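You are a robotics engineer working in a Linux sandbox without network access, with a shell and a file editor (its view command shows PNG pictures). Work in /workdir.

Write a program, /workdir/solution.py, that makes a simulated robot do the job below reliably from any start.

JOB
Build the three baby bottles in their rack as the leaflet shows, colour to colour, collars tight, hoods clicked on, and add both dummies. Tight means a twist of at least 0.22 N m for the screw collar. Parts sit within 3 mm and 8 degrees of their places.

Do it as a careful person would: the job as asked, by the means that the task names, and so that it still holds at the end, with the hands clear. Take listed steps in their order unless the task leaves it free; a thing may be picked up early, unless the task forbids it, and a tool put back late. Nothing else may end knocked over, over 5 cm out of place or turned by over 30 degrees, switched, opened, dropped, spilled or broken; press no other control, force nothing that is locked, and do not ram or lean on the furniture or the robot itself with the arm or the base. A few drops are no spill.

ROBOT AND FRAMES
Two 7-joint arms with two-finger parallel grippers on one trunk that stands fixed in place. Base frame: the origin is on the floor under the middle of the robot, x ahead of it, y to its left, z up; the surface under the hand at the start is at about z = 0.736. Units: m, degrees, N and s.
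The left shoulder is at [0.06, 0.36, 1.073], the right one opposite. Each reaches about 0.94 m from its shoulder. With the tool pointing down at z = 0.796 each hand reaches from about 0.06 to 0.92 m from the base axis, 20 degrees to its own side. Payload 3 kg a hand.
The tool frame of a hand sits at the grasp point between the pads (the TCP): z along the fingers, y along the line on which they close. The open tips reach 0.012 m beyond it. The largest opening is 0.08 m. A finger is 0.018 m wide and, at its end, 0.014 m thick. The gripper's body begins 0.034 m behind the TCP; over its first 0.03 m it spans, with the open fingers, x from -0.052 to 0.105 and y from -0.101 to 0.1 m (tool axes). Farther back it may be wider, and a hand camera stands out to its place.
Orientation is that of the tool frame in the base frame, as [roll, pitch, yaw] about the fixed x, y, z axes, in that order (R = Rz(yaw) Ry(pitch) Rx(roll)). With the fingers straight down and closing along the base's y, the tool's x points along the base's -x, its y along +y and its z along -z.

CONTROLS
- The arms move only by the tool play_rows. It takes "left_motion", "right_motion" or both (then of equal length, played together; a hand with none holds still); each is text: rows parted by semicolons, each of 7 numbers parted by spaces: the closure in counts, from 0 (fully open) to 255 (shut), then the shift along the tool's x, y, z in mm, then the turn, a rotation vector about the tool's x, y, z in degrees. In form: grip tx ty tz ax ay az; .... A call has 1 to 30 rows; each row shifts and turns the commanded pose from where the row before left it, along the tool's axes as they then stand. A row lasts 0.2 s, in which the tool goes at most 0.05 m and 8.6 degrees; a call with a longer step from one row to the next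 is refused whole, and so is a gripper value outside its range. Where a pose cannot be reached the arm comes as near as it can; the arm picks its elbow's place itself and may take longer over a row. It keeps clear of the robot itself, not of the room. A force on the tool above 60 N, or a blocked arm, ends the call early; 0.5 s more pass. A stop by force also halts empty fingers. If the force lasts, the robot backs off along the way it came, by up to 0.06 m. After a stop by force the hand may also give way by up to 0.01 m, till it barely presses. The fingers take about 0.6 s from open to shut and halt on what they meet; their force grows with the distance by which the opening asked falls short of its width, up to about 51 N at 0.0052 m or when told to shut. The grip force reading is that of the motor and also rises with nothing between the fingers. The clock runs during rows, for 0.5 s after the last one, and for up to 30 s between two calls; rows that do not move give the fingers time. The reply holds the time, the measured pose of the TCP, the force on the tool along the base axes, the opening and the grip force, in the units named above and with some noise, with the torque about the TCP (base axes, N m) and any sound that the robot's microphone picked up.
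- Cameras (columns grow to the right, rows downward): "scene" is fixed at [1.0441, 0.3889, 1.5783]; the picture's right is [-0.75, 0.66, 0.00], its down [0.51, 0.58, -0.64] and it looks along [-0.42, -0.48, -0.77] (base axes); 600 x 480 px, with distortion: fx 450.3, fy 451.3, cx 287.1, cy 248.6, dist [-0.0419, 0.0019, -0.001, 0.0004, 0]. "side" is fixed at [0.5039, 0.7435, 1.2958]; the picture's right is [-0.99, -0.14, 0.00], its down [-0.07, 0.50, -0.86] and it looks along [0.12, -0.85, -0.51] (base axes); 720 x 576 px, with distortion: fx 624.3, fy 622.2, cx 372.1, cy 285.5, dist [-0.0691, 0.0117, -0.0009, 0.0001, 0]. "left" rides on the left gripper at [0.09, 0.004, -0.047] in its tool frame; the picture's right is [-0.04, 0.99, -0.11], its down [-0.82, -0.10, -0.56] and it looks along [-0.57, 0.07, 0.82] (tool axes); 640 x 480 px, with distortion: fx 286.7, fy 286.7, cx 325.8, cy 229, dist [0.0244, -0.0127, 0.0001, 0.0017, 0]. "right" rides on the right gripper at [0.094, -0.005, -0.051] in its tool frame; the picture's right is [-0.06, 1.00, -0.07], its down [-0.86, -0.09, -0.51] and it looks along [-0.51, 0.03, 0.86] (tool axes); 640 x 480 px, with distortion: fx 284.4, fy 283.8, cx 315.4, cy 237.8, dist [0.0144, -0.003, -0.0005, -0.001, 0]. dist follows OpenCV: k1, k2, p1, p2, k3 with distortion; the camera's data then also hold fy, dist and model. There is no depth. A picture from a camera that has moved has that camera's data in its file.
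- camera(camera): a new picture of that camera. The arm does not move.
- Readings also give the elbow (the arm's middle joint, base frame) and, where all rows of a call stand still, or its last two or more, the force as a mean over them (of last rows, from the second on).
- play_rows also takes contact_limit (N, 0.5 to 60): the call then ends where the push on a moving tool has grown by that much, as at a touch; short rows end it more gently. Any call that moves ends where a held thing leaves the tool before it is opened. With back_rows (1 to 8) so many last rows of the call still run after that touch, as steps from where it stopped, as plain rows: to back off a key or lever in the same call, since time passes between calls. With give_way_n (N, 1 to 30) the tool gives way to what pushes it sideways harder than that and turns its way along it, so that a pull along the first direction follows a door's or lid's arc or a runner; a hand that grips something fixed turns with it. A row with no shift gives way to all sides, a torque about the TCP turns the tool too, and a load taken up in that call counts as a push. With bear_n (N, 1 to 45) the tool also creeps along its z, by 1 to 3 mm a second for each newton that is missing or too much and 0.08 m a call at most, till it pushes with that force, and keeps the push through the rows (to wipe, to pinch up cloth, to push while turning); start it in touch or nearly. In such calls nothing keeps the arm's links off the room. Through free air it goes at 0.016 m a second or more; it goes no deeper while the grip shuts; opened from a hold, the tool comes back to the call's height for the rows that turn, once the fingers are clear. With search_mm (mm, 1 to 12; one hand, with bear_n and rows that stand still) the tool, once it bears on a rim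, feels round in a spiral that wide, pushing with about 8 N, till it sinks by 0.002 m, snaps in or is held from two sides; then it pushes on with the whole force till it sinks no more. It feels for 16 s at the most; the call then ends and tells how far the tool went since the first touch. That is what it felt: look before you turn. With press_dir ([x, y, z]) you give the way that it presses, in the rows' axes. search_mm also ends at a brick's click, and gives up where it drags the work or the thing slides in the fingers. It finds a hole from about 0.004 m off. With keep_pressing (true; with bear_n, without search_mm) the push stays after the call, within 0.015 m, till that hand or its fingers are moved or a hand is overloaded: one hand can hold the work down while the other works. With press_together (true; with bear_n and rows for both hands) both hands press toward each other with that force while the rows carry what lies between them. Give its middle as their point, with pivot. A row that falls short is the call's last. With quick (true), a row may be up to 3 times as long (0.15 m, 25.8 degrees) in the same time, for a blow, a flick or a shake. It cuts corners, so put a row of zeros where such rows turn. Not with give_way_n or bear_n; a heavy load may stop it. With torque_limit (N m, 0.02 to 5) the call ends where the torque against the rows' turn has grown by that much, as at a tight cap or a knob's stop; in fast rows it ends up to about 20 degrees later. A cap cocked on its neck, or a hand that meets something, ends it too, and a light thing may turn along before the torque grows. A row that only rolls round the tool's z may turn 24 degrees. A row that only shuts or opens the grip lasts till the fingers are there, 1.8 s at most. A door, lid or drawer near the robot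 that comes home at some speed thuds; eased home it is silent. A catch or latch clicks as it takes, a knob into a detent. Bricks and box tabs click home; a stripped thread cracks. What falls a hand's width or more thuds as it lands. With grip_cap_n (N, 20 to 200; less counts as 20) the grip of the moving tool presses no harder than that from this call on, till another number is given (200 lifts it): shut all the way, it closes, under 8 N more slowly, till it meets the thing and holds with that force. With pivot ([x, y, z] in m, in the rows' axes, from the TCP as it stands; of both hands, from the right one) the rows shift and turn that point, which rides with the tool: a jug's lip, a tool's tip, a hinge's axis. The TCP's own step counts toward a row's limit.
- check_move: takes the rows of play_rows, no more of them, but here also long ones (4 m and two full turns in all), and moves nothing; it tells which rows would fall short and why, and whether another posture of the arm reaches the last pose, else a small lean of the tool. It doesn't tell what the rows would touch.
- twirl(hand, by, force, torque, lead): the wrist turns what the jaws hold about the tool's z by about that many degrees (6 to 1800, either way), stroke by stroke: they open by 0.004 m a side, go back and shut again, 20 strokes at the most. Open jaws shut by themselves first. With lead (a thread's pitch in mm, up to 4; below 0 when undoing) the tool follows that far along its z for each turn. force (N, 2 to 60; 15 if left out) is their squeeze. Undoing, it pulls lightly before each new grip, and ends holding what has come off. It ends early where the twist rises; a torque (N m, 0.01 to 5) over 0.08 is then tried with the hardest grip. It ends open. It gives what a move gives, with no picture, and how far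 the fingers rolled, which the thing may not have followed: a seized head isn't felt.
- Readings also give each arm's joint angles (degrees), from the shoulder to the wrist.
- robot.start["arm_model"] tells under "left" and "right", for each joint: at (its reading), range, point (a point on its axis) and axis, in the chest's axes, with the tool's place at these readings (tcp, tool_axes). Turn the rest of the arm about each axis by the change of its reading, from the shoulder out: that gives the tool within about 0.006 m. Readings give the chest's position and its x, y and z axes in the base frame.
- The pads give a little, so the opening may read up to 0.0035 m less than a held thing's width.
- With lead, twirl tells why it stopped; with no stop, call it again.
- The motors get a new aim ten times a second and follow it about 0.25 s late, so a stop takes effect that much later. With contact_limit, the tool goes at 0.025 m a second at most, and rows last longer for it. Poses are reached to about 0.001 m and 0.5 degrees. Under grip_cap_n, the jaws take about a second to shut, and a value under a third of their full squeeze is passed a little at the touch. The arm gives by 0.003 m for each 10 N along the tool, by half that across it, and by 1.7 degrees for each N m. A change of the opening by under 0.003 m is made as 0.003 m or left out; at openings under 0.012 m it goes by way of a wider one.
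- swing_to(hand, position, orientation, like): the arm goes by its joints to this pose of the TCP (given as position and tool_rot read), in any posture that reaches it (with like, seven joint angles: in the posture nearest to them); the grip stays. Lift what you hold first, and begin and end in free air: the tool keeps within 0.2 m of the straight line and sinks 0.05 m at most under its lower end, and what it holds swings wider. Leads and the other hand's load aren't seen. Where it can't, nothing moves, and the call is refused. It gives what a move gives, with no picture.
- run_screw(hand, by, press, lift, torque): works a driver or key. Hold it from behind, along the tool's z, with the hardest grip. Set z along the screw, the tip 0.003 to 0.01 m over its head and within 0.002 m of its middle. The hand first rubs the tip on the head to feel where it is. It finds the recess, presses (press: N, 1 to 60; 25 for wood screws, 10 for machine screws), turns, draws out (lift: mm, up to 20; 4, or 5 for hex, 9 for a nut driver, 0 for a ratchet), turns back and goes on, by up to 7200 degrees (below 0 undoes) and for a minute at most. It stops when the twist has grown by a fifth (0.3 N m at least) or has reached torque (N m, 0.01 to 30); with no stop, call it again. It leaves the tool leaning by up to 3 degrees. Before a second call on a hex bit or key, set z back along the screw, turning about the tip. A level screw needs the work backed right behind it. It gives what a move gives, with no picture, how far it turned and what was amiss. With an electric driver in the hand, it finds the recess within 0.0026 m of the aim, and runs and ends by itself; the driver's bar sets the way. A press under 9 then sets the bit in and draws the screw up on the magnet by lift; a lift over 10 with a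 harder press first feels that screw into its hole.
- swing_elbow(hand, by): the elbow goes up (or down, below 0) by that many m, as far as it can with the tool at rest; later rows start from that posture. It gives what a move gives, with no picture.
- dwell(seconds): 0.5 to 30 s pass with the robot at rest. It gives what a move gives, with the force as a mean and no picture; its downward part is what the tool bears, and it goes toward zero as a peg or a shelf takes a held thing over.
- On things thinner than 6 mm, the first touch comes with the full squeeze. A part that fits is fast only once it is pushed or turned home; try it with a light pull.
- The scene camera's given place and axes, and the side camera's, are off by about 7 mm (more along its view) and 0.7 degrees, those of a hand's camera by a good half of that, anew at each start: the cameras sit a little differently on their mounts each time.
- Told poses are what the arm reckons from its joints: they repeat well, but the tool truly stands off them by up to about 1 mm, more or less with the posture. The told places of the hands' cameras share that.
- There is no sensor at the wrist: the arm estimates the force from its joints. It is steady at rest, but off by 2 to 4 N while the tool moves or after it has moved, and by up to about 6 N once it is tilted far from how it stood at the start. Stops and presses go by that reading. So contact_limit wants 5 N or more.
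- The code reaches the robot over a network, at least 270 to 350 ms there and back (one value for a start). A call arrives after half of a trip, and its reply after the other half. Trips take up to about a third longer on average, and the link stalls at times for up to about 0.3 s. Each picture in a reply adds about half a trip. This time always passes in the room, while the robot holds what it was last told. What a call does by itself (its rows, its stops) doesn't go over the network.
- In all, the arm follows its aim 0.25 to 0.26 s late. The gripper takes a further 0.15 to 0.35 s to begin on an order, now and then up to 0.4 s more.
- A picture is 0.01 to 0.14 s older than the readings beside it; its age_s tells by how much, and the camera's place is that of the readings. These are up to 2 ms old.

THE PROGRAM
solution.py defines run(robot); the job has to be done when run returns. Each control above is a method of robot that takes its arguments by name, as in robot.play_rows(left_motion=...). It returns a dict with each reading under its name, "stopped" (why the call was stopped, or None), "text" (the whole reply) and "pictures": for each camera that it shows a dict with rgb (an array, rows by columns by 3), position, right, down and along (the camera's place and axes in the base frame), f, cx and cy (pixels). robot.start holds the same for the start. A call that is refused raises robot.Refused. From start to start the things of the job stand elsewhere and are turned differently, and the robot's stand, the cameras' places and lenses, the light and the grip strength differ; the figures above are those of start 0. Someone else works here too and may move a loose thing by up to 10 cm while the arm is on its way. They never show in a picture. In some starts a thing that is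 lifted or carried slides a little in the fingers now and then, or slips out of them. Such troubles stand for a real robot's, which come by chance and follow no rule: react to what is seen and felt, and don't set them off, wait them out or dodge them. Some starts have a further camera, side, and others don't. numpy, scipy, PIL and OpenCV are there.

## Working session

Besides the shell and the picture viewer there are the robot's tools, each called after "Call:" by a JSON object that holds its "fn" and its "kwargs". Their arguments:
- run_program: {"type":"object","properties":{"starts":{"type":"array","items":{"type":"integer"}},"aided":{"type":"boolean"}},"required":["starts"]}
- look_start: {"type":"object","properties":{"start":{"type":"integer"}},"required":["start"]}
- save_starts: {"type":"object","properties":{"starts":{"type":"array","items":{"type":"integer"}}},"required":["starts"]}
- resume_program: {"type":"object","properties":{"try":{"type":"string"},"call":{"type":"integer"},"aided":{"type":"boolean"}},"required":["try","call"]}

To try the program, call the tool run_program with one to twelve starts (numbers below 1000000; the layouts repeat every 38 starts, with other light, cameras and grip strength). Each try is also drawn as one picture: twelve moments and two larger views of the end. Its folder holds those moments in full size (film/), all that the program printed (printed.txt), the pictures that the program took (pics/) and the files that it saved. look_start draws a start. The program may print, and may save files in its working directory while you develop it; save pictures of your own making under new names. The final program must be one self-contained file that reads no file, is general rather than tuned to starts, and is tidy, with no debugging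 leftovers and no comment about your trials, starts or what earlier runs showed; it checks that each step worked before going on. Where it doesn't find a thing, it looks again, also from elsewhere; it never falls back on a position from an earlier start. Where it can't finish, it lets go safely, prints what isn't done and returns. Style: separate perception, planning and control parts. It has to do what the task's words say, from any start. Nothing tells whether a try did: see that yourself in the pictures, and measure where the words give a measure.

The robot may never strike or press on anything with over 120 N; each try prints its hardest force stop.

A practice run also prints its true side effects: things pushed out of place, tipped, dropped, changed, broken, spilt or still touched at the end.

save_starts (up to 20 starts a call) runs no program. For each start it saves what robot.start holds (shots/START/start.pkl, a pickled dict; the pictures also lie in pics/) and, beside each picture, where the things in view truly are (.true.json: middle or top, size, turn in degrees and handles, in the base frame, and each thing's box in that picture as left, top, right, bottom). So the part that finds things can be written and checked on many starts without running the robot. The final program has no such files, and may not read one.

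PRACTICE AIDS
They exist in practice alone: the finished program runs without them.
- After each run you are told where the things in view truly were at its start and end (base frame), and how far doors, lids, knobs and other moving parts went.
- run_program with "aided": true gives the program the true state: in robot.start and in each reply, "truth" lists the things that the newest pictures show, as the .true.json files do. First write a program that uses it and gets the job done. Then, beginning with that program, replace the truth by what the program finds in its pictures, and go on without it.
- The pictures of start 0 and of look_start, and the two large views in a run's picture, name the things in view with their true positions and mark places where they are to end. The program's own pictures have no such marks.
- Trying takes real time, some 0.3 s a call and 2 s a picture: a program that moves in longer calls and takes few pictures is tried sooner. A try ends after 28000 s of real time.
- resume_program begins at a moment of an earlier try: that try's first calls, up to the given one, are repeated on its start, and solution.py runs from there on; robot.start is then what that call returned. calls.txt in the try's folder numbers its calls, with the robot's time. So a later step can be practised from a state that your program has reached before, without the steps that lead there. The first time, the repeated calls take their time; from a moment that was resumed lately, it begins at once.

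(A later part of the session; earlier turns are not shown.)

```bash
cd /workdir; ls; wc -l src/*; ls dev | head -100; free -m
```

```text
dev
pics
runs
shots
solution.py
src
start0
    80 src/p0_head.py
   226 src/p1a_shapes.py
   343 src/p1b_view.py
   368 src/p1c_find.py
    81 src/p2a_arm.py
   388 src/p2b_plan.py
   183 src/p3_hand.py
   396 src/p4_job.py
  2065 total
a1.py
a2.py
a3.py
a4.py
a5.py
a6.py
base0.py
build.py
cal.py
cal0.npy
cal2.py
col.py
cur.py
devtail.py
ds.py
e1.py
e2.py
e3.py
e30.py
e31.py
e32.py
e33.py
e4.py
e5.py
e6.py
e7.py
e8.py
ed.py
ev.sh
fallen.py
h.py
h1.py
h2.py
h3.py
h4.py
h5.py
h6.py
h7.py
h8.py
h9.py
handm.py
k1.py
k10.py
k2.py
k3.py
k4.py
k5.py
k6.py
k7.py
k8.py
k9.py
leaf.py
mont.py
ortho.py
prof.py
prof2.py
q1.py
q2.py
q3.py
s2.py
src_019
src_023
src_024
src_029
st.py
survey.py
t1.py
t2.py
t3.py
t4.py
t5.py
t6.py
t7.py
t8.py
t9.py
tr.py
tri.py
truth.py
v1.py
vis0.py
x1.py
x_drop.py
x_topple.py
xp_head.py
               total        used        free      shared  buff/cache   available
Mem:            3983         359        3369          13         487        3624
Swap:              0           0           0
```

```bash
cd /workdir; cat src/p0_head.py src/p4_job.py
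```

```text
"""Builds three baby bottles in their rack and adds both dummies.

Lengths are in mm, angles in degrees and poses are 4 x 4 matrices in the base frame.
The file runs from shapes over perception, planning and control to the job itself.
"""
import copy
import itertools
from dataclasses import dataclass, replace
from functools import cache, cached_property, partial

import cv2
import numpy as np
from scipy import ndimage
from scipy.spatial.transform import Rotation


class Setback(Exception):
    """A step did not work out; the job looks again and tries anew."""


# ----------------------------------------------------------------------------------------------
# Geometry (all of it also takes stacks of poses)
# ----------------------------------------------------------------------------------------------

def norm(vectors):
    return np.linalg.norm(vectors, axis=-1)


def unit(vectors):
    return vectors / (norm(vectors)[..., None] + 1e-12)


def frame(position=(0, 0, 0), rotation=np.eye(3)):
    position, rotation = np.asarray(position, float), np.asarray(rotation, float)
    pose = np.zeros(np.broadcast_shapes(position.shape[:-1], rotation.shape[:-2]) + (4, 4))
    pose[..., :3, :3], pose[..., :3, 3], pose[..., 3, 3] = rotation, position, 1
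    return pose


def shift(x=0, y=0, z=0):
    return frame(np.stack(np.broadcast_arrays(x, y, z), -1))


def rotation(vector):
    return Rotation.from_rotvec(vector, degrees=True).as_matrix()


def turn(axis, angle):
    return frame(rotation=rotation(np.multiply.outer(angle, np.eye(3)["xyz".index(axis)])))


def motion(step):
    """The pose change given by a shift and a rotation vector."""
    return frame(step[..., :3], rotation(step[..., 3:]))


def step_between(start, end):
    """The shift and rotation vector, in the axes of start, that lead to end."""
    change = np.linalg.inv(start) @ end
    return np.concatenate([change[..., :3, 3], Rotation.from_matrix(change[..., :3, :3]).as_rotvec(degrees=True)], -1)


def apply(pose, points):
    return np.asarray(points, float) @ np.swapaxes(pose[..., :3, :3], -1, -2) + pose[..., None, :3, 3]


def squared_up(axes):
    left, _, right = np.linalg.svd(axes)
    return left @ right


def tilt_of(pose):
    return np.degrees(np.arccos(np.clip(pose[..., 2, 2], -1, 1)))


def combinations(*values):
    return np.array(list(itertools.product(*values)), float).T


DOWN = frame(rotation=np.diag([-1, 1, -1]))


# ----------------------------------------------------------------------------------------------
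# The job
# ----------------------------------------------------------------------------------------------

class Job:
    def __init__(self, robot):
        self.hands = [Hand(robot, "left"), Hand(robot, "right")]
        self.scene = Scene(np.mean([hand.pose[1, 3] for hand in self.hands]))
        self.planner = Planner(self.scene, self.hands)
        self.origin = None  # where the part in the hand came from
        self.nudges = itertools.cycle((0, -60, 50))

    def move(self, hand, goal, gap=None):
        """Takes a free way to the goal; tells whether the arm got there."""
        if abs(hand.joints[2]) > 28:
            hand.raise_elbow()
        route = self.planner.route(hand, goal, hand.gap if gap is None else gap)
        if not route:
            return False
        if gap is not None:
            hand.set_opening(gap)
        hand.parked = False
        if not hand.follow(route):
            hand.check_load()
        if abs(hand.joints[2]) > 35:
            hand.raise_elbow()
        return hand.off(goal) < 12

    def park(self, hand):
        for _ in range(3):
            hand.parked = hand.parked or self.move(hand, self.planner.home(hand))
            if hand.parked:
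                return
            note(" NO HOME", hand.joints)  # dev
            hand.rise(40)
        raise Setback("the arm finds no way back")

    def travel(self, hand, goal, gap=None):
        """Brings the hand to the goal, if need be by way of its waiting place; the other hand makes room."""
        self.park(next(other for other in self.hands if other is not hand))
        if self.move(hand, goal, gap):
            return
        note(" DETOUR", hand.off(goal), hand.joints)  # dev
        self.park(hand)
        if abs(hand.joints[2]) > 15:
            hand.untangle()
        if not self.move(hand, goal, gap):
            hand.arm.missed.append(goal)
            raise Setback("the arm does not get there")

    def views_from(self, hand, poses):
        self.park(next(other for other in self.hands if other is not hand))
        return [hand.look() for pose in poses if self.move(hand, pose, 80) or hand.off(pose) < 80]

    def survey(self, nudge):
        return [view for hand in sorted(self.hands, key=lambda hand: hand.parked)
                for view in self.views_from(hand, self.planner.survey(hand, nudge))]

    def look_at(self, point):
        hand = min(self.hands, key=lambda hand: abs(norm(point - hand.arm.shoulder) - 600) + 100 * hand.parked)
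        return self.views_from(hand, self.planner.viewpoints(hand, point, 3, turning=130))

    def get_bearings(self):
        views = []
        for _ in range(3):
            views = views[-10:] + self.survey(next(self.nudges))
            if self.scene.find_rack(views):
                break
        else:
            raise Setback("the rack is nowhere to be seen")
        for hand in sorted(self.hands, key=lambda hand: hand.parked):
            views += self.views_from(hand, self.planner.viewpoints(hand, self.scene.rack.centre, 5))
        self.scene.take_stock(views)

    def come_down(self, hand, pose, height):
        hand.reach(shift(z=height) @ pose, within=1.3)
        if hand.feel_down(pose) > 3.5:
            raise Setback("something is in the fingers' way")
        hand.reach(pose)

    def confirm(self, hand, part):
        """The loose part as the hand sees it from close by."""
        seen = self.scene.track(part, [hand.look()])
        if not seen:
            self.scene.refuted.append(part)
            raise Setback("the part is not where it was")
        return seen

    def pick(self, plan):
        hand = plan.hand
        self.travel(hand, shift(z=HOVER) @ plan.pick.pose, plan.pick.opening)
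        part = self.confirm(hand, min(self.scene.loose, key=lambda part: norm(part.centre - plan.pick.body.centre)))
        pick = lowered_onto(plan.pick.body, plan.pick.pose, part)
        hand.tried.append(pick)
        self.come_down(hand, pick, min(HOVER, part.points[:, 2].max() - pick[2, 3] + 22))
        hand.close(22)
        note(" grip", hand.gap, plan.grip.width, hand.force)  # dev
        if not hand.grips(part, plan.grip.width):
            raise Setback("the fingers missed the part")
        hand.tried.pop()
        self.scene.loose.remove(part)
        load = np.linalg.inv(hand.pose) @ pick @ np.linalg.inv(plan.grip.pose)
        hand.load, hand.width, self.origin = replace(part, pose=shift(y=-load[1, 3]) @ load), plan.grip.width, part
        hand.rise(HOVER)

    def regard_load(self, hand):
        view = hand.look()
        hand.load.squash = np.clip((hand.gap + 0.5) / hand.width, SOFT.get(hand.load.kind, 1), 1)
        held = self.scene.held(hand.load.moved(view.tool), view)
        if held:
            hand.load = held.moved(np.linalg.inv(view.tool))
        else:
            hand.check_load()
        return view, held

    def hover(self, hand, pose):
        if abs(step_between(hand.pose, pose)[3:]).max() > 8:
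            self.travel(hand, shift(z=20) @ pose)
        hand.reach(pose, within=0.7)

    def line_up(self, hand, step, height):
        """Brings the held part that high over its seat by sight; returns the tool pose that seats it."""
        for _ in range(4):
            view, held = self.regard_load(hand)
            if not held:
                raise Setback("the part has shifted in the fingers")
            seat = self.scene.aim(step, view, [held])
            if not seat:
                raise Setback("the rack is not where it was")
            place = self.planner.delivery(hand, seat, step.below[-1:])
            if place is None:
                raise Setback("the part has shifted too far in the fingers")
            was_there = hand.off(shift(z=height) @ place) < 4
            self.hover(hand, shift(z=height) @ place)
            if was_there:
                break
        return place

    def release(self, hand, opening):
        """Opens the fingers. A thin wall may cling to a pad; it is rocked off."""
        part = replace(hand.load, squash=1)
        for _ in range(5):
            hand.open(opening)
            if part.kind not in SOFT or not self.scene.clings(part.moved(hand.pose), hand.look(), (opening - hand.width) / 2):
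                return
            note(" CLINGS")  # dev
            hand.open(hand.width + 7)
            hand.follow(hand.pose @ turn("y", np.array([10, -10, 0])), contact_limit=15)

    def insert(self, plan, step):
        hand, height = plan.hand, ENTRIES[step.kind] * self.scene.rack.scale + 12
        self.travel(hand, hand.arm.drawn_in(shift(z=height + 20) @ plan.place.pose, least=-6))
        for nudge in ((0, 0), (0, 0), (1.3, 0), (-1.3, 0), (0, 1.2), (0, -1.2), (2.6, 0), (-2.6, 0)):
            place = self.line_up(hand, step, height) @ shift(*nudge)
            short = hand.feel_down(shift(z=-1.5) @ place) - 1.5
            note(" down", hand.pose[:3, 3] - place[:3, 3], hand.force, hand.gap, hand.heard)  # dev
            if short < (8 if step.kind in SOFT else 3.5):
                break
            hand.reach(shift(z=height + 20) @ place, within=2)
        else:
            raise Setback("the part does not go in")
        self.release(hand, plan.place.opening)
        hand.rise(50)
        views = [hand.look()]
        self.scene.track_rack(views)
        step.placed = self.scene.is_seated(step, self.scene.sighting(step, views))
        if not step.placed:
            raise Setback("the part does not sit right")

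    def set_down(self, hand, approach):
        """Puts the hand's load on the table."""
        self.travel(hand, shift(z=HOVER) @ approach.pose)
        self.regard_load(hand)
        place = self.planner.delivery(hand, approach.body)
        if place is None:
            place = approach.pose
        self.hover(hand, shift(z=25) @ place)
        hand.feel_down(shift(z=-2) @ place)
        note(" set down", hand.pose[:3, 3] - place[:3, 3], hand.force)  # dev
        self.scene.loose.append(levelled(replace(hand.load.moved(hand.pose), squash=1)))
        self.release(hand, approach.opening)
        hand.rise(HOVER)
        if not self.scene.track(self.scene.loose[-1], [hand.look()]):
            self.scene.update(self.look_at(approach.body.centre))

    def drag_out(self, part):
        plan = self.planner.drag(part)
        if not plan:
            self.scene.loose.remove(part)
            self.scene.refuted.append(part)
            self.scene.update(self.look_at(part.centre))
            raise Setback("no hand gets at the part")
        hand, first, last = plan
        note("DRAG", part.name, hand.side, first[:3, 3], last[:3, 3] - first[:3, 3], 180 - tilt_of(first))  # dev
        self.travel(hand, shift(z=HOVER) @ first, 60)
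        self.confirm(hand, part)
        hand.tried.append(first)
        hand.open(0)
        hand.reach(shift(z=12) @ first, within=2)
        hand.follow([shift(z=-10) @ first], stride=2, contact_limit=7)
        note(" touch", hand.pose[:3, 3] - first[:3, 3], hand.force)  # dev
        hand.follow(shift(z=hand.pose[2, 3] - last[2, 3] - 3) @ np.array([first, last]), stride=3, contact_limit=25)
        note(" dragged", hand.pose[:3, 3] - last[:3, 3], hand.force)  # dev
        hand.rise(HOVER)
        self.scene.update(self.look_at(last[:3, 3]))

    def hand_over(self, giver, taker):
        """Passes the load from one hand to the other, which takes it by its crown."""
        self.regard_load(giver)
        (given, taken), crown = self.planner.meeting(giver, taker), crown_grip(giver.load)
        note(" meet", given[:3, 3], given[:3, 2], taken[:3, 2], giver.arm.solve(given[None])[0], taker.arm.solve(taken[None])[0])  # dev
        self.travel(giver, given)
        giver.reach(given)
        if not self.move(taker, taken @ shift(z=-HOVER), crown.width + 12):
            raise Setback("the arm does not get there")
        note(" met", giver.joints, taker.joints)  # dev
        expected = giver.load.moved(giver.pose)
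        taken = lowered_onto(expected, taken, self.scene.offered(expected, [giver.look(), taker.look()]))
        taker.reach(taken @ shift(z=-25))
        if taker.follow([taken], stride=3, contact_limit=9) or taker.off(taken) < 3:
            taker.close(22)
        note(" taken", taker.off(taken), taker.gap, crown.width, taker.force, giver.force, giver.gap)  # dev
        if taker.grips(giver.load, crown.width):
            load = replace(giver.load, pose=np.linalg.inv(taker.pose) @ taken @ np.linalg.inv(crown.pose))
            taker.load, taker.width = load, crown.width
        free = giver if taker.load else taker
        free.open(free.gap + 14)
        free.follow([free.pose @ shift(z=-HOVER)], stride=8)
        if not taker.load:
            raise Setback("the other hand missed the part")

    def relay(self, parts, step):
        """Stands one of the parts on a spot from which it can be put in, or else drags it into the open."""
        targets = self.planner.way_stations(parts[0], step)
        if plan := self.planner.transfer(parts, top_grips(parts[0]), targets):
            note("RELAY", step.kind, plan.hand.side, plan.cost, plan.grip.lean, plan.place.body.centre)  # dev
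            self.pick(plan)
        elif plans := self.planner.handover(parts[0], targets):
            note("HANDOVER", step.kind, plans[0].hand.side, plans[0].cost, plans[0].grip.lean, tilt_of(parts[0].pose))  # dev
            self.pick(plans[0])
            self.hand_over(plans[0].hand, (plan := plans[1]).hand)
        else:
            return self.drag_out(parts[0])
        self.set_down(plan.hand, plan.place)

    def tighten(self, step):
        collar = self.scene.seat(step)
        thread, opening = (THREAD_START - SEAT_HEIGHTS["collar"]) * collar.scale, 2 * collar.size + 5
        hand, poses = self.planner.stroke(shift(z=-thread) @ collar.pose, lambda lean: crown_grip(collar, lean).pose,
                                          opening, [step, *step.below])
        self.travel(hand, shift(z=45) @ poses[0], opening)
        view = hand.look()
        seat, seen = self.scene.aim(step, view), self.scene.sighting(step, [view])
        if not (seat and self.scene.is_seated(step, seen)):
            raise Setback("the collar is not where it was")
        poses = frame(seat.centre - collar.centre) @ poses
        wrench = Wrench(hand, poses, seat, np.clip(thread + seen.centre[2] - seat.centre[2], 0, thread + 1))
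        self.come_down(hand, shift(z=wrench.height) @ poses[0], 12)
        along_rack = self.scene.rack.pose[:3, 0] * (-1 if step.spot[0] > 0 else 1)
        for angle, harder, enough in ((700, False, 0.3), (0, True, 0.26), (240, True, 0.22)):
            wrench.run_down(angle)
            if wrench.twist(along_rack, harder) > enough:
                break
        else:
            raise Setback("the collar does not get tight")
        hand.rise(40)

    def click(self, step):
        hood = self.scene.seat(step)

        def has_clicked():
            return any("snap" in hand.heard for hand in self.hands)

        hand, poses = self.planner.stroke(frame(hood.at(hood.shape.height)), finger_tips, 0, [step, *step.below])
        press = min(poses, key=hand.off)
        self.travel(hand, shift(z=30) @ press, 0)
        hand.reach(shift(z=12) @ press)
        hand.feel_down(press)
        for force in (20, 33, 45):
            hand.bear(force, np.zeros((6, 6)))
            note(" press", hand.pose[:3, 3] - press[:3, 3], hand.force, hand.heard)  # dev
            if has_clicked():
                break
        else:
            hand.follow([shift(z=-6) @ hand.pose], stride=1)
        hand.follow([shift(z=45) @ hand.pose], stride=12)
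        hand.set_opening(60)
        hand.reach(shift(z=35) @ press, within=3)
        if not has_clicked():
            raise Setback("the hood does not click")

    def make_room_at_posts(self):
        """Slides the empty rack a little, if the posts would be out of reach behind the finished bottles."""
        offset, ring = self.planner.rack_shift(), self.scene.seat(self.scene.steps[1])
        if offset.any():
            opening = RING[1] * ring.scale + 12
            hand, poses = self.planner.stroke(ring.pose, lambda lean: top_grip(RING, ring.scale, lean).pose, opening)
            pose = poses[len(poses) // 2]
            self.travel(hand, shift(z=45) @ pose, opening)
            seat = self.scene.aim(self.scene.steps[1], hand.look())
            if not seat:
                raise Setback("the rack is not where it was")
            self.come_down(hand, frame(seat.centre - ring.centre) @ pose, 25)
            hand.close(200)
            before = hand.pose
            hand.follow([frame(offset) @ hand.pose], stride=3, contact_limit=20)
            self.scene.rack = self.scene.rack.moved(shift(*(hand.pose - before)[:2, 3]))
            hand.open(opening)
            hand.rise(50)
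            self.scene.update(self.look_at(self.scene.rack.centre))

    def clear_rack_sides(self):
        """Moves the parts away that the bottles would hem in."""
        for step in self.scene.steps[:2:-1]:
            for part in self.planner.hemmed_in(step):
                self.carefully(f"the {part.name}", self.relay, [part], step)

    def do(self, step):
        if not (step.placed or self.scene.parts_for(step)):
            self.scene.update(self.survey(next(self.nudges)) + self.look_at(self.scene.rack.centre), least=0.14)
        if not step.placed:
            parts = self.scene.parts_for(step)
            if not parts:
                raise Setback("the part is nowhere to be seen")
            plan = self.planner.to_seat(parts, step)
            if not plan:
                self.relay(parts, step)
                return
            note(step.label, plan.hand.side, plan.cost, "lean", plan.grip.lean)  # dev
            for hand in self.hands:
                hand.heard = ""
            self.pick(plan)
            self.insert(plan, step)
        if step.kind == "collar":
            self.tighten(step)
        if step.kind == "hood":
            self.click(step)
        step.done = True

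    def recover(self):
        """Frees the working hand without dropping anything, and looks at what is around it."""
        hand = min(self.hands, key=lambda hand: (not hand.load, hand.parked))
        spot = np.append(hand.pose[:2, 3], self.scene.level + 30)
        hand.check_load()
        if not hand.load:
            hand.open(hand.gap + 12 * (hand.closure == 255))
        if hand.pose[2, 3] < self.scene.level + 240:
            hand.rise(50)
        if hand.load:
            self.set_down(hand, self.planner.refuge(hand, self.origin))
        self.scene.update(self.look_at(spot))

    def carefully(self, label, action, *arguments):
        for action, arguments in [(action, arguments)] + 4 * [(self.recover, ())]:
            try:
                return action(*arguments)
            except Setback as setback:
                print(f"Setback with {label}: {setback}.")
        raise Setback("the hands can't be freed for another try")

    def work(self):
        self.get_bearings()
        self.carefully("the rack", self.make_room_at_posts)
        self.clear_rack_sides()
        for tries in (6, 3, 2):
            for step in self.scene.steps:
                for _ in range(tries):
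                    if not step.done and all(lower.done for lower in step.below):
                        self.carefully(step.label, self.do, step)
            self.scene.update(self.look_at(self.scene.rack.centre))
            if all(step.done for step in self.scene.steps):
                break

    def withdraw(self, hand):
        """Sets down what the hand may still hold and takes it out of the way."""
        if hand.load:
            hand.feel_down(shift(z=self.scene.level - hand.load.moved(hand.pose).points[:, 2].min()) @ hand.pose)
        if hand.closure == 255:
            hand.open(hand.gap + 14)
            hand.rise(HOVER)
        self.park(hand)

    def run(self):
        for action in [self.work] + [partial(self.withdraw, hand) for hand in self.hands]:
            try:
                action()
            except Setback as setback:
                print(f"Giving up: {setback}.")
        undone = [step.label for step in self.scene.steps if not step.done]
        print("Not done: " + "; ".join(undone) + "." if undone else "All three bottles are built and both dummies are in.")


def run(robot):
    Job(robot).run()
```

```bash
cd /workdir; cat src/p2a_arm.py src/p2b_plan.py
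```

```text
# ----------------------------------------------------------------------------------------------
# Planning
# ----------------------------------------------------------------------------------------------

HOVER, DRAG = 60, 50
TOP_GRIPS = {"bottle": (93.5, 35.2), "vent": (50.2, 12.7), "teat": (4, 25.2), "collar": (7.5, 44.8),
             "hood": (7, 44.8), "dummy": (31, 16.6)}  # how far down the finger tips go, and the width there
CROWN_GRIPS = {**TOP_GRIPS, "teat": (26, 11.8), "collar": (19.5, 38.8), "hood": (23, 43)}  # leave the lower half free
RING = (6, 59.6)  # the same for sliding the rack
SIDE_GRIPS = {"bottle": [(45, 50), (10, 50)], "vent": [(46, 33.8), (12, 9.4)], "teat": [(4, 34.6)], "collar": [(6, 44.8)],
              "hood": [(8, 44.8)], "dummy": [(27, 41), (7, 13.2)]}  # heights and widths for taking a fallen part
ENTRIES = {"bottle": 21, "vent": 45, "teat": 13, "collar": 46, "hood": 35, "dummy": 25}  # how deep each goes in
FOREARM = Block((-380, 55), (-120, 120), (-58, 58))


class Arm:
    """Kinematics of one arm, with its elbow kept upright."""

    def __init__(self, start, side):
        model = start["arm_model"][side]
        chest = frame(1000 * np.array(start["chest position"]), squared_up(np.array(start["chest axes"]).T))
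        self.at = np.array(model["at"])
        self.points = apply(chest, 1000 * np.array(model["point"]))
        self.axes = unit(np.array(model["axis"]) @ chest[:3, :3].T)
        self.tool = chest @ frame(1000 * np.array(model["tcp"]), squared_up(np.array(model["tool_axes"]).T))
        self.shoulder = self.points[0]
        self.low, self.high = np.array(model["range"]).T + [[15], [-15]]
        self.low[3], self.low[5] = 42, 14  # a straight elbow or wrist makes the arm swing about
        self.high[3] += 9
        self.missed = []  # poses that the arm has turned out not to reach

    def forward(self, joints):
        """Tool poses, joint points and joint axes for rows of joint angles."""
        link, points, axes = frame(np.zeros((len(joints), 3))), [], []
        for point, axis, angle in zip(self.points, self.axes, (joints - self.at).T):
            points.append(link[:, :3, :3] @ point + link[:, :3, 3])
            axes.append(link[:, :3, :3] @ axis)
            spin = rotation(angle[:, None] * axis)
            link = link @ frame(point - spin @ point, spin)
        return link @ self.tool, np.stack(points, 1), np.stack(axes, 1)

    def solve(self, poses):
        """Joint angles for the poses, and by how many degrees they keep off the limits."""
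        out = poses[:, :3, 3] - 200 * poses[:, :3, 2] - self.shoulder
        joints = np.tile([0.0, 20, 0, 100, 0, 60, -45], (len(poses), 1))
        joints[:, 0] = np.degrees(np.arctan2(out[:, 1], out[:, 0])) * self.axes[0, 2]
        for _ in range(20):
            tool, points, axes = self.forward(joints)
            twist = Rotation.from_matrix(poses[:, :3, :3] @ tool[:, :3, :3].transpose(0, 2, 1)).as_rotvec()
            error = np.hstack([(poses[:, :3, 3] - tool[:, :3, 3]) / 200, twist])
            slopes = np.concatenate([np.cross(axes, tool[:, None, :3, 3] - points) / 200, axes], 2)
            slopes[:, 2] = 0
            damped = slopes.transpose(0, 2, 1) @ slopes + 1e-3 * np.eye(6)
            joints += np.degrees(slopes @ np.linalg.solve(damped, error[..., None]))[..., 0].clip(-30, 30)
            joints[:, 6] = (joints[:, 6] + 225) % 360 - 225
            joints[:, [3, 5]] = np.maximum(joints[:, [3, 5]], self.low[[3, 5]] - 8)
        off_other_shoulder = norm(points[:, 4, :2] - self.shoulder[:2] * [1, -1])
        spare = np.minimum(np.minimum(joints - self.low, self.high - joints).min(1), (off_other_shoulder - 310) / 4)
        for missed in self.missed:
            spare[norm(step_between(missed, poses) * [1, 1, 0.3, 3, 3, 3]) < 50] = -90
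        return joints, np.where(norm(error) < 0.003, spare, -90)

    def forearm(self, joints):
        """Frames at the wrist, with x along the forearm and y along the wrist's hinge."""
        _, points, axes = self.forward(joints)
        along = unit(points[:, 4] - points[:, 3])
        upward = unit(np.cross(along, axes[:, 5]))
        return frame(points[:, 4], np.stack([along, np.cross(upward, along), upward], -1))

    def sweep(self, start, end):
        """Tool poses, close together, along the even joint motion between two postures."""
        joints = np.linspace(start, end, 2 + int(abs(end - start).max() / 2))
        return self.forward(joints)[0], joints

    def drawn_in(self, pose, least=-3):
        """The pose, brought toward the shoulder as far as it takes to reach it."""
        inward = unit((self.shoulder - pose[:3, 3]) * [1, 1, 0])
        poses = frame(np.outer([*range(0, 300, 10), *range(-10, -150, -10)], inward)) @ pose
        return poses[np.argmax(self.solve(poses)[1] > least)]


def line(start, end, stride, swing):
    """Poses along the straight way to the end, at most that far apart."""
    step = step_between(start, end)
    count = int(max(norm(step[:3]) / stride, norm(step[3:]) / swing)) + 1
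    return start @ motion(np.outer(np.arange(1, count + 1) / count, step))


def thinned(poses):
    """As few of the poses as full-length rows allow."""
    kept = [poses[0]]
    for pose, following in zip(poses[1:], poses[2:]):
        step = step_between(kept[-1], following)
        if norm(step[:3]) > 47 or norm(step[3:]) > 8.2:
            kept.append(pose)
    return kept + [poses[-1]]


def least_turn(axis, wanted):
    """The least turn that brings one direction to the other."""
    return rotation(unit(np.cross(axis, wanted)) * np.degrees(np.arccos(np.clip(axis @ wanted, -1, 1))))


def lowered_onto(held, tool, target):
    """The tool pose that brings the held part to the target, with the least turn."""
    return frame(target.pose[:3, 3], least_turn(held.pose[:3, 2], target.pose[:3, 2])) @ frame(-held.pose[:3, 3]) @ tool


def spun(pose, point, angles):
    """The pose turned round the vertical through the point."""
    return frame(point) @ turn("z", angles) @ frame(-point) @ pose


def lean_cost(lean):
    return abs(lean) / 6 + lean ** 2 / 200 if abs(lean) < 66 else np.inf


@dataclass(eq=False)
class Grip:
    """A tool pose in a part's frame."""
    pose: np.ndarray
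    lean: float
    width: float


def top_grip(place, scale, lean):
    tips, width = scale * np.array(place)
    height = tips + 12 * abs(np.cos(np.radians(lean))) + 9 * abs(np.sin(np.radians(lean)))
    return Grip(shift(z=height) @ DOWN @ turn("y", lean), lean, width)


def top_grips(part):
    return [top_grip(TOP_GRIPS[part.kind], part.scale, lean)
            for size in (0, 5, 10, 15, *range(20, 93, 8)) for lean in {size, -size}]


def crown_grip(part, lean=0):
    return top_grip(CROWN_GRIPS[part.kind], part.scale, lean)


def side_grips(part):
    return [Grip(shift(z=height) @ DOWN @ turn("y", lean) @ shift(z=min(-4, width / 2 - 13.5)), lean, width)
            for height, width in part.scale * np.array(SIDE_GRIPS[part.kind])
            for size in range(60, 181, 10) for lean in (size, -size)]


def finger_tips(lean):
    """The tool pose at which the shut finger tips bear on the origin."""
    return DOWN @ turn("y", lean) @ shift(7 * np.sign(lean), 0, -12)


def hand_points(gap):
    return np.vstack([points for block in hand_blocks(gap) for points in (block.creases[:, 0], block.skin[:, :3])])


def takeovers(load, gap):
    """Tool poses in a hand's frame, and their costs, at which the other hand can take the load by its crown."""
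    crown = crown_grip(load)
    poses = load.pose @ turn("z", np.arange(0, 360, 15)) @ crown.pose
    points = apply(np.linalg.inv(poses), np.vstack([hand_points(gap), hand_points(gap + 10)]))
    room = np.min([block.distance(points).min(1) for play in (-3, 12) for block in hand_blocks(crown.width + play)], 0)
    return poses[room > 3.5], 150 / room[room > 3.5].clip(max=15)


@dataclass
class Approach:
    """How the hand comes down to a body."""
    cost: float = np.inf
    body: Body = None
    pose: np.ndarray = None
    opening: float = 80


@dataclass
class Transfer:
    cost: float
    hand: object
    grip: Grip
    pick: Approach
    place: Approach


class Planner:
    SPINS = np.arange(0, 360, 10)

    def __init__(self, scene, hands):
        self.scene, self.hands = scene, hands

    def obstacles(self, hand, but=(), parked=True):
        """Points on everything that the hand has to keep off, the other arm included."""
        other = next(other for other in self.hands if other is not hand)
        pose = self.home(other) if parked else other.pose
        forearm = other.arm.forearm(other.arm.solve(pose[None])[0] if parked else other.joints[None])[0]
        points = np.vstack([self.scene.walls, *[body.points for body in self.scene.bodies(but)],
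                            *[apply(pose, block.creases[:, 0]) for block in hand_blocks(80)],
                            apply(forearm, FOREARM.skin[::5, :3])])
        points = points[np.argsort(-points[:, 2])]
        return points[np.unique(points // 6, axis=0, return_index=True)[1]]

    def clearance(self, arm, poses, joints, blocks, obstacles, floor):
        """How far, up to 30, the blocks on the tool and the forearm stay from the obstacles and the floor."""
        rooms = []
        for frames, block in [(poses, block) for block in blocks] + [(arm.forearm(joints), FOREARM)]:
            corners = apply(frames, block.corners)
            near = ((obstacles > corners.min((0, 1)) - 30) & (obstacles < corners.max((0, 1)) + 30)).all(1)
            room = block.distance(apply(np.linalg.inv(frames), obstacles[near])).min(1, initial=30)
            rooms.append((room, corners[..., 2].min(1) - floor))
        rooms = np.array(rooms)
        rooms[:2] *= [[3], [12]]  # the finger tips may come that many times closer
        return rooms.min((0, 1))

    def costs(self, hand, poses, gap, rise, obstacles, slack=0):
        """How awkward it is to come down to each pose from that far above; infinite if it can't be done."""
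        joints, spare = hand.arm.solve(np.concatenate([poses, shift(z=rise) @ poses]))
        joints, spare = joints[:len(poses)], spare.reshape(2, -1).min(0)
        costs, able = np.full(len(poses), np.inf), spare > -6 - slack
        if able.any():
            room = self.clearance(hand.arm, poses[able], joints[able], hand_blocks(gap), obstacles, self.scene.level)
            costs[able] = (np.where(room > 3.5 - slack, 250 / room.clip(1, 25) - 10, np.inf)
                           + np.interp(spare[able], (-6, 0, 5, 15), (80, 20, 6, 0))
                           + abs(joints[able, 6] + 30) / 40 + abs(joints[able, 4]) / 15)
        return costs + sum(25 * (norm(step_between(tried, poses) * [2, 2, 2, 1, 1, 1]) < 35) for tried in hand.tried)

    def approach(self, hand, body, grip, obstacles):
        """The best way to come down to the body with that grip."""
        if tilt_of(body.pose) < 1:
            heading = np.degrees(np.arctan2(*self.scene.rack.pose[1::-1, 0]))
            places = spun(body.pose, body.centre, heading + self.SPINS)
        else:
            places = body.pose @ turn("z", self.SPINS)
            places = places[abs(places[:, 2, 1]) < 0.35]
        best, poses, points = Approach(), places @ grip.pose, apply(np.linalg.inv(body.pose @ grip.pose), body.points)
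        if all(block.distance(points).min() > 3 for block in hand_blocks(0)[4:]):
            for extra, play in ((0, 16), (4, 9)):
                if best.cost > extra + 8:
                    costs = extra + self.costs(hand, poses, grip.width + play, HOVER, obstacles) + 30 * abs(poses[:, 2, 1])
                    if costs.min() < best.cost:
                        index = costs.argmin()
                        best = Approach(costs[index], replace(body, pose=places[index]), poses[index], grip.width + play)
        return best

    def access(self, body):
        """How awkward it is for the better hand to get at an upright body."""
        best, obstacles = np.inf, cache(lambda hand: self.obstacles(hand, but=[body]))
        for grip, hand in itertools.product(top_grips(body), self.hands):
            if lean_cost(grip.lean) < best - 8:
                best = min(best, lean_cost(grip.lean) + self.approach(hand, body, grip, obstacles(hand)).cost)
        return best

    def transfer(self, parts, grips, targets, support=()):
        """The best way to take one of the parts to one of the targets (cost, body), or None."""
        gone = [*support, *parts[:len(parts) == 1]]
        obstacles = cache(lambda hand, body: self.obstacles(hand, but=[body] if body in parts else gone))
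        approach = cache(lambda hand, body, grip: self.approach(hand, body, grip, obstacles(hand, body)))
        options = [(price + 3 * hand.parked + sum(lean_cost(abs(grip.lean) - tilt_of(body.pose)) for body in (part, target)),
                    hand, grip, part, target)
                   for hand, grip, part, (price, target) in itertools.product(self.hands, grips, parts, targets)]
        best, bound = None, np.inf
        for cost, hand, grip, part, target in sorted(options, key=lambda option: option[0]):
            for body in (part, target):
                if cost < bound:
                    cost += approach(hand, body, grip).cost
            if cost < bound:
                best, bound = Transfer(cost, hand, grip, approach(hand, part, grip), approach(hand, target, grip)), cost - 3
        return best

    def to_seat(self, parts, step):
        seat = self.scene.seat(step)
        grips = [grip for grip in top_grips(seat) if grip.lean > -30 or step.kind == "dummy"]  # the camera has to see the rack
        return self.transfer(parts, grips, [(0, seat)], step.below[-1:])

    def delivery(self, hand, target, support=()):
        """The tool pose, as near as may be to the present one, that brings the hand's load to the target, or None."""
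        angles = self.SPINS - 180
        poses = spun(lowered_onto(hand.load.moved(hand.pose), hand.pose, target), target.centre, angles)
        costs = self.costs(hand, poses, hand.gap + 9, 40, self.obstacles(hand, but=support), slack=2)
        costs += abs(angles) / 5 + 30 * (angles != 0)
        return poses[costs.argmin()] if costs.min() < np.inf else None

    def refuge(self, hand, origin):
        """Where the hand's load can be set down: where it came from, else upright or as it hangs on a free spot."""
        hanging = hand.load.moved(frame(rotation=least_turn(hand.pose[:3, 2], DOWN[:3, 2])) @ hand.pose)
        places = self.free_places(hanging, 8)
        places += [resting(hanging.moved(frame(place.centre - hanging.centre)), self.scene.level) for place in places]
        for place in [origin] * bool(tilt_of(origin.pose) < 1) + places + [origin]:
            pose = self.delivery(hand, place)
            if pose is not None:
                return Approach(0, place, pose, hand.width + 14)
        raise Setback("there is no place to set the part down")

    def free_places(self, part, count):
        """The part standing on free spots of the table, as near as may be to both arms."""
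        spots, places = self.scene.free_spots, []
        taken = np.vstack([body.points[::3, :2] for body in self.scene.bodies(but=[part])])
        room = np.array([norm(taken - spot).min() for spot in spots])
        merit = 2 * np.minimum(room, 120) - np.max([norm(spots - hand.arm.shoulder[:2]) for hand in self.hands], 0)
        for spot in spots[room > 55][np.argsort(-merit[room > 55])]:
            if len(places) < count and all(norm(spot - place.centre[:2]) > 70 for place in places):
                places.append(Body(part.kind, shift(*spot, self.scene.level), part.scale, part.colour))
        return places

    def way_stations(self, part, step):
        """The part standing on free spots, each with the cost of taking it on to its seat."""
        later = Planner(self.scene.foreseen(step), self.hands)
        plans = {place: later.to_seat([place], later.scene.steps[self.scene.steps.index(step)])
                 for place in self.free_places(part, 4)}
        return [(plan.cost, place) for place, plan in plans.items() if plan]

    def handover(self, part, targets):
        """Two transfers, or None: one hand picks up the fallen part, the other takes it over and stands it on a target."""
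        best, bound, crown = None, np.inf, crown_grip(part)
        for giver, taker in itertools.permutations(self.hands):
            obstacles = self.obstacles(taker, but=[part])
            places = [(price, self.approach(taker, target, crown, obstacles)) for price, target in targets]
            price, place = min(places, key=lambda option: option[0] + option[1].cost, default=(0, Approach()))
            obstacles = self.obstacles(giver, but=[part])
            for grip in sorted(side_grips(part), key=lambda grip: lean_cost(abs(grip.lean) - tilt_of(part.pose))):
                cost = price + place.cost + lean_cost(abs(grip.lean) - tilt_of(part.pose))
                if cost + 10 < bound and cost + 10 + (pick := self.approach(giver, part, grip, obstacles)).cost < bound:
                    cost += pick.cost + min(takeovers(replace(part, pose=np.linalg.inv(grip.pose)), grip.width)[1], default=np.inf)
                    if cost < bound:
                        best, bound = (Transfer(cost, giver, grip, pick, None), Transfer(cost, taker, crown, None, place)), cost
        return best

    def meeting(self, giver, taker):
        """The tool poses of both hands for passing the load from one to the other in mid-air."""
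        x, y, height, yaw, lean, roll = combinations((420, 520), (-70, 0, 70), (230, 330), (-25, 0, 25), (0, 30, 60, 85),
                                                     range(0, 360, 30))
        given = (shift(x, y, self.scene.level + height) @ turn("z", 90 * giver.sign + yaw) @ turn("y", lean)
                 @ DOWN @ turn("z", roll))
        relative, prices = takeovers(giver.load, giver.gap)
        pointing = given[:, :3, :3] @ -giver.load.pose[:3, 2]
        given = given[(pointing[:, 2] < 0.2) & (giver.sign * pointing[:, 1] > abs(pointing[:, 0]) - 0.05)]
        costs = self.costs(giver, given, 80, 0, self.obstacles(giver))
        good = [index for index in np.argsort(costs)[:60] if costs[index] < np.inf]
        taken = (given[good, None] @ relative).reshape(-1, 4, 4)
        if len(taken):
            costs = (costs[good, None] + prices).ravel() + np.max(
                [self.costs(taker, taken @ shift(z=-back), 80, 0, self.obstacles(taker)) for back in (0, HOVER)], 0)
        if not len(taken) or costs.min() == np.inf:
            raise Setback("the other hand can't take the part over")
        return given[good[costs.argmin() // len(relative)]], taken[costs.argmin()]

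    def drag(self, part):
        """The hand, and the first and last tool pose, for dragging the part into the open by the shut finger tips; or None."""
        points, options = part.points, []
        top = points[points[:, 2] > points[:, 2].max() - 2.5].mean(0)
        around = np.vstack([body.points for body in self.scene.bodies(but=[part])])
        around = around[(around[:, 2] > points[:, 2].min() + 4) & (around[:, 2] < top[2])]
        for heading in range(0, 360, 15):
            into_way = np.linalg.inv(frame(part.centre) @ turn("z", heading))
            way, sides, ahead = revolve(DRAG, 0, np.radians(heading)), apply(into_way, points)[:, 1], apply(into_way, around)
            aside = ahead[(ahead[:, 0] > 3) & (ahead[:, 0] < DRAG + 20), 1]
            squeeze = np.minimum(aside - sides.min(), sides.max() - aside).max(initial=0)
            room = norm((around - part.centre - way)[:, :2]).min(initial=80)
            astray = norm(self.scene.free_spots - (part.centre + way)[:2]).min() + abs(part.centre[0] + way[0] - 550) / 5
            options.append((8 * squeeze - room + astray, way))
        best, bound = None, np.inf
        for (price, way), hand in itertools.product(sorted(options, key=lambda option: option[0])[:5], self.hands):
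            obstacles = self.obstacles(hand, but=[part])
            for lean in (0, 15, -15, 30, -30, 45, -45, 60, -60):
                if price + lean_cost(lean) < bound:
                    poses = frame(top) @ turn("z", self.SPINS) @ finger_tips(lean)
                    costs = price + lean_cost(lean) + np.max([self.costs(hand, frame(share * way) @ poses, 0, HOVER, obstacles)
                                                              for share in (0, 0.33, 0.67, 1)], 0) / 3
                    if costs.min() < bound:
                        best, bound = (hand, poses[costs.argmin()], frame(way) @ poses[costs.argmin()]), costs.min()
        return best

    def hemmed_in(self, step):
        """The loose parts for this step that the hands won't get at once the steps before it are done."""
        later = Planner(self.scene.foreseen(step), self.hands)
        return [part for part in self.scene.parts_for(step) if norm(part.centre - self.scene.rack.centre) < 260
                and tilt_of(part.pose) < 1 and later.access(part) > 45]

    def rack_shift(self):
        """A short slide of the rack, or none, that lets the hands get at both posts beside the finished bottles."""
        def awkwardness(offset):
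            later = Planner(self.scene.foreseen(self.scene.steps[-2], offset), self.hands)
            return sum(min(later.access(later.scene.seat(step)), 200) for step in self.scene.steps[-2:])

        rack, options = self.scene.rack, [(awkwardness(np.zeros(3)), np.zeros(3))]
        if options[0][0] > 110:
            around = np.vstack([body.points for body in (self.scene.strip, *self.scene.leaflet, *self.scene.loose)])
            for offset in revolve(42, 0, np.radians(np.arange(120, 241, 20))):
                in_the_way = rack.shape.solids[0].distance(rack.local(around - offset)).min() < 4
                options.append((awkwardness(offset) + 30 + 60 * in_the_way, offset))
        note("shift", *[cost for cost, _ in options])  # dev
        return min(options, key=lambda option: option[0])[1]

    def stroke(self, place, grip_at, gap, but=()):
        """The hand and the longest clockwise run of tool poses, grip_at(lean) each, round an upright place."""
        options = []
        for lean, hand in itertools.product((0, -10, 10, -20, 20, -30, 30), self.hands):
            if lean and options and min(option[0] for option in options) < abs(lean):
                break
            poses = place @ turn("z", -self.SPINS) @ grip_at(lean)
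            costs = self.costs(hand, poses, gap, 45, self.obstacles(hand, but))
            for first in range(36):
                run = list(itertools.takewhile(lambda index: costs[index] < 45, (first + np.arange(25)) % 36))
                if len(run) > 4:
                    cost = abs(lean) + 250 / len(run) - 10 + costs[run].mean() + 3 * hand.parked
                    options.append((cost, hand, poses[run]))
        if not options:
            raise Setback("no hand gets at it")
        return min(options, key=lambda option: option[0])[1:]

    def route(self, hand, goal, gap):
        """Tool poses that lead up, across and down to the goal without touching anything, or None."""
        arm, obstacles = hand.arm, self.obstacles(hand, parked=False)
        blocks = hand_blocks(max(gap, hand.gap)) + [Block((-9, 9), (-gap / 2, gap / 2), (-34, 12))]
        if hand.load:
            blocks.append(Block(*zip(hand.load.points.min(0), hand.load.points.max(0))))
        floor = self.scene.level + (115 if any(not step.placed for step in self.scene.steps[:3]) else 65)

        def climbs(pose):
            options = []
            for rise in (0, 30, 60, 100, 150, 210, 280):
                top = arm.drawn_in(shift(z=rise) @ pose) if rise else pose
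                poses = np.concatenate([[pose], line(pose, top, 15, 4)])
                joints = arm.solve(poses)[0]
                room = self.clearance(arm, poses, joints, blocks, obstacles, self.scene.level)
                if room.min() > min(room[0] - 3, 10):
                    options.append((rise, top, joints[-1]))
            return options

        best = (0, None)
        for up, down in sorted(itertools.product(climbs(hand.pose), climbs(goal)), key=lambda pair: pair[0][0] + pair[1][0]):
            poses, joints = arm.sweep(up[2], down[2])
            room = self.clearance(arm, poses, joints, blocks, obstacles, floor).min()
            if room > best[0]:
                best = (room, [up[1]] * bool(up[0]) + thinned(poses)[1:-1] + [down[1]] * bool(down[0]) + [goal])
            if room > 16:
                break
        return best[1] if best[0] > 4 else None

    def home(self, hand):
        """Where the hand waits while the other one works."""
        outward = np.clip(hand.sign * self.scene.middle - 60, 0, 180) / 5.5
        return frame(hand.arm.shoulder) @ turn("z", hand.sign * outward) @ shift(370, 0, 150) @ DOWN

    def survey(self, hand, nudge):
        """Tool poses from which the hand's camera overlooks its half of the table, from above the leaflet."""
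        poses = []
        for x, y, yaw, lean in ((450, 90, 0, 20), (460, 360, 20, 20), (620, 330, 95, 30), (770, 360, 150, 32), (720, 110, 165, 32)):
            attitude = turn("z", -hand.sign * yaw) @ DOWN @ turn("y", lean)
            eye = np.array([x + nudge, self.scene.middle + 30 + hand.sign * (y + nudge), self.scene.level + 420])
            poses.append(hand.arm.drawn_in(frame(eye - (attitude @ hand.camera.mount)[:3, 3]) @ attitude))
        return [pose for pose, spare in zip(poses, hand.arm.solve(np.array(poses))[1]) if spare > -8]

    def viewpoints(self, hand, target, count, turning=360):
        """Tool poses, unlike each other and well above all parts, from which the camera sees the target."""
        yaw, lean, distance, aside = combinations(range(0, 360, 20), (-20, 0, 20), (260, 330, 400), (0, -0.25))
        attitudes = turn("z", yaw) @ DOWN @ turn("y", lean)
        cameras = attitudes @ hand.camera.mount
        sights = cameras[:, :3, 2] + aside[:, None] * cameras[:, :3, 1]
        poses = frame(target - distance[:, None] * sights - cameras[:, :3, 3]) @ attitudes
        joints, spare = hand.arm.solve(poses)
        room = self.clearance(hand.arm, poses, joints, hand_blocks(80), self.obstacles(hand), self.scene.level + 130)
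        able = np.flatnonzero((spare > 5) & (room > 25) & (abs(joints[:, 6] - hand.joints[6]) < turning))
        if not len(able):
            return []
        traits, chosen = (poses[:, :3, :3] * [1, 1, 3]).reshape(-1, 9), [able[distance[able].argmin()]]
        while len(chosen) < min(count, len(able)):
            chosen.append(able[np.argmax(norm(traits[able, None] - traits[chosen]).min(1) / distance[able])])
        chosen.sort(key=lambda index: joints[index, 6], reverse=bool(hand.joints[6] > joints[chosen, 6].mean()))
        return list(poses[chosen])
```

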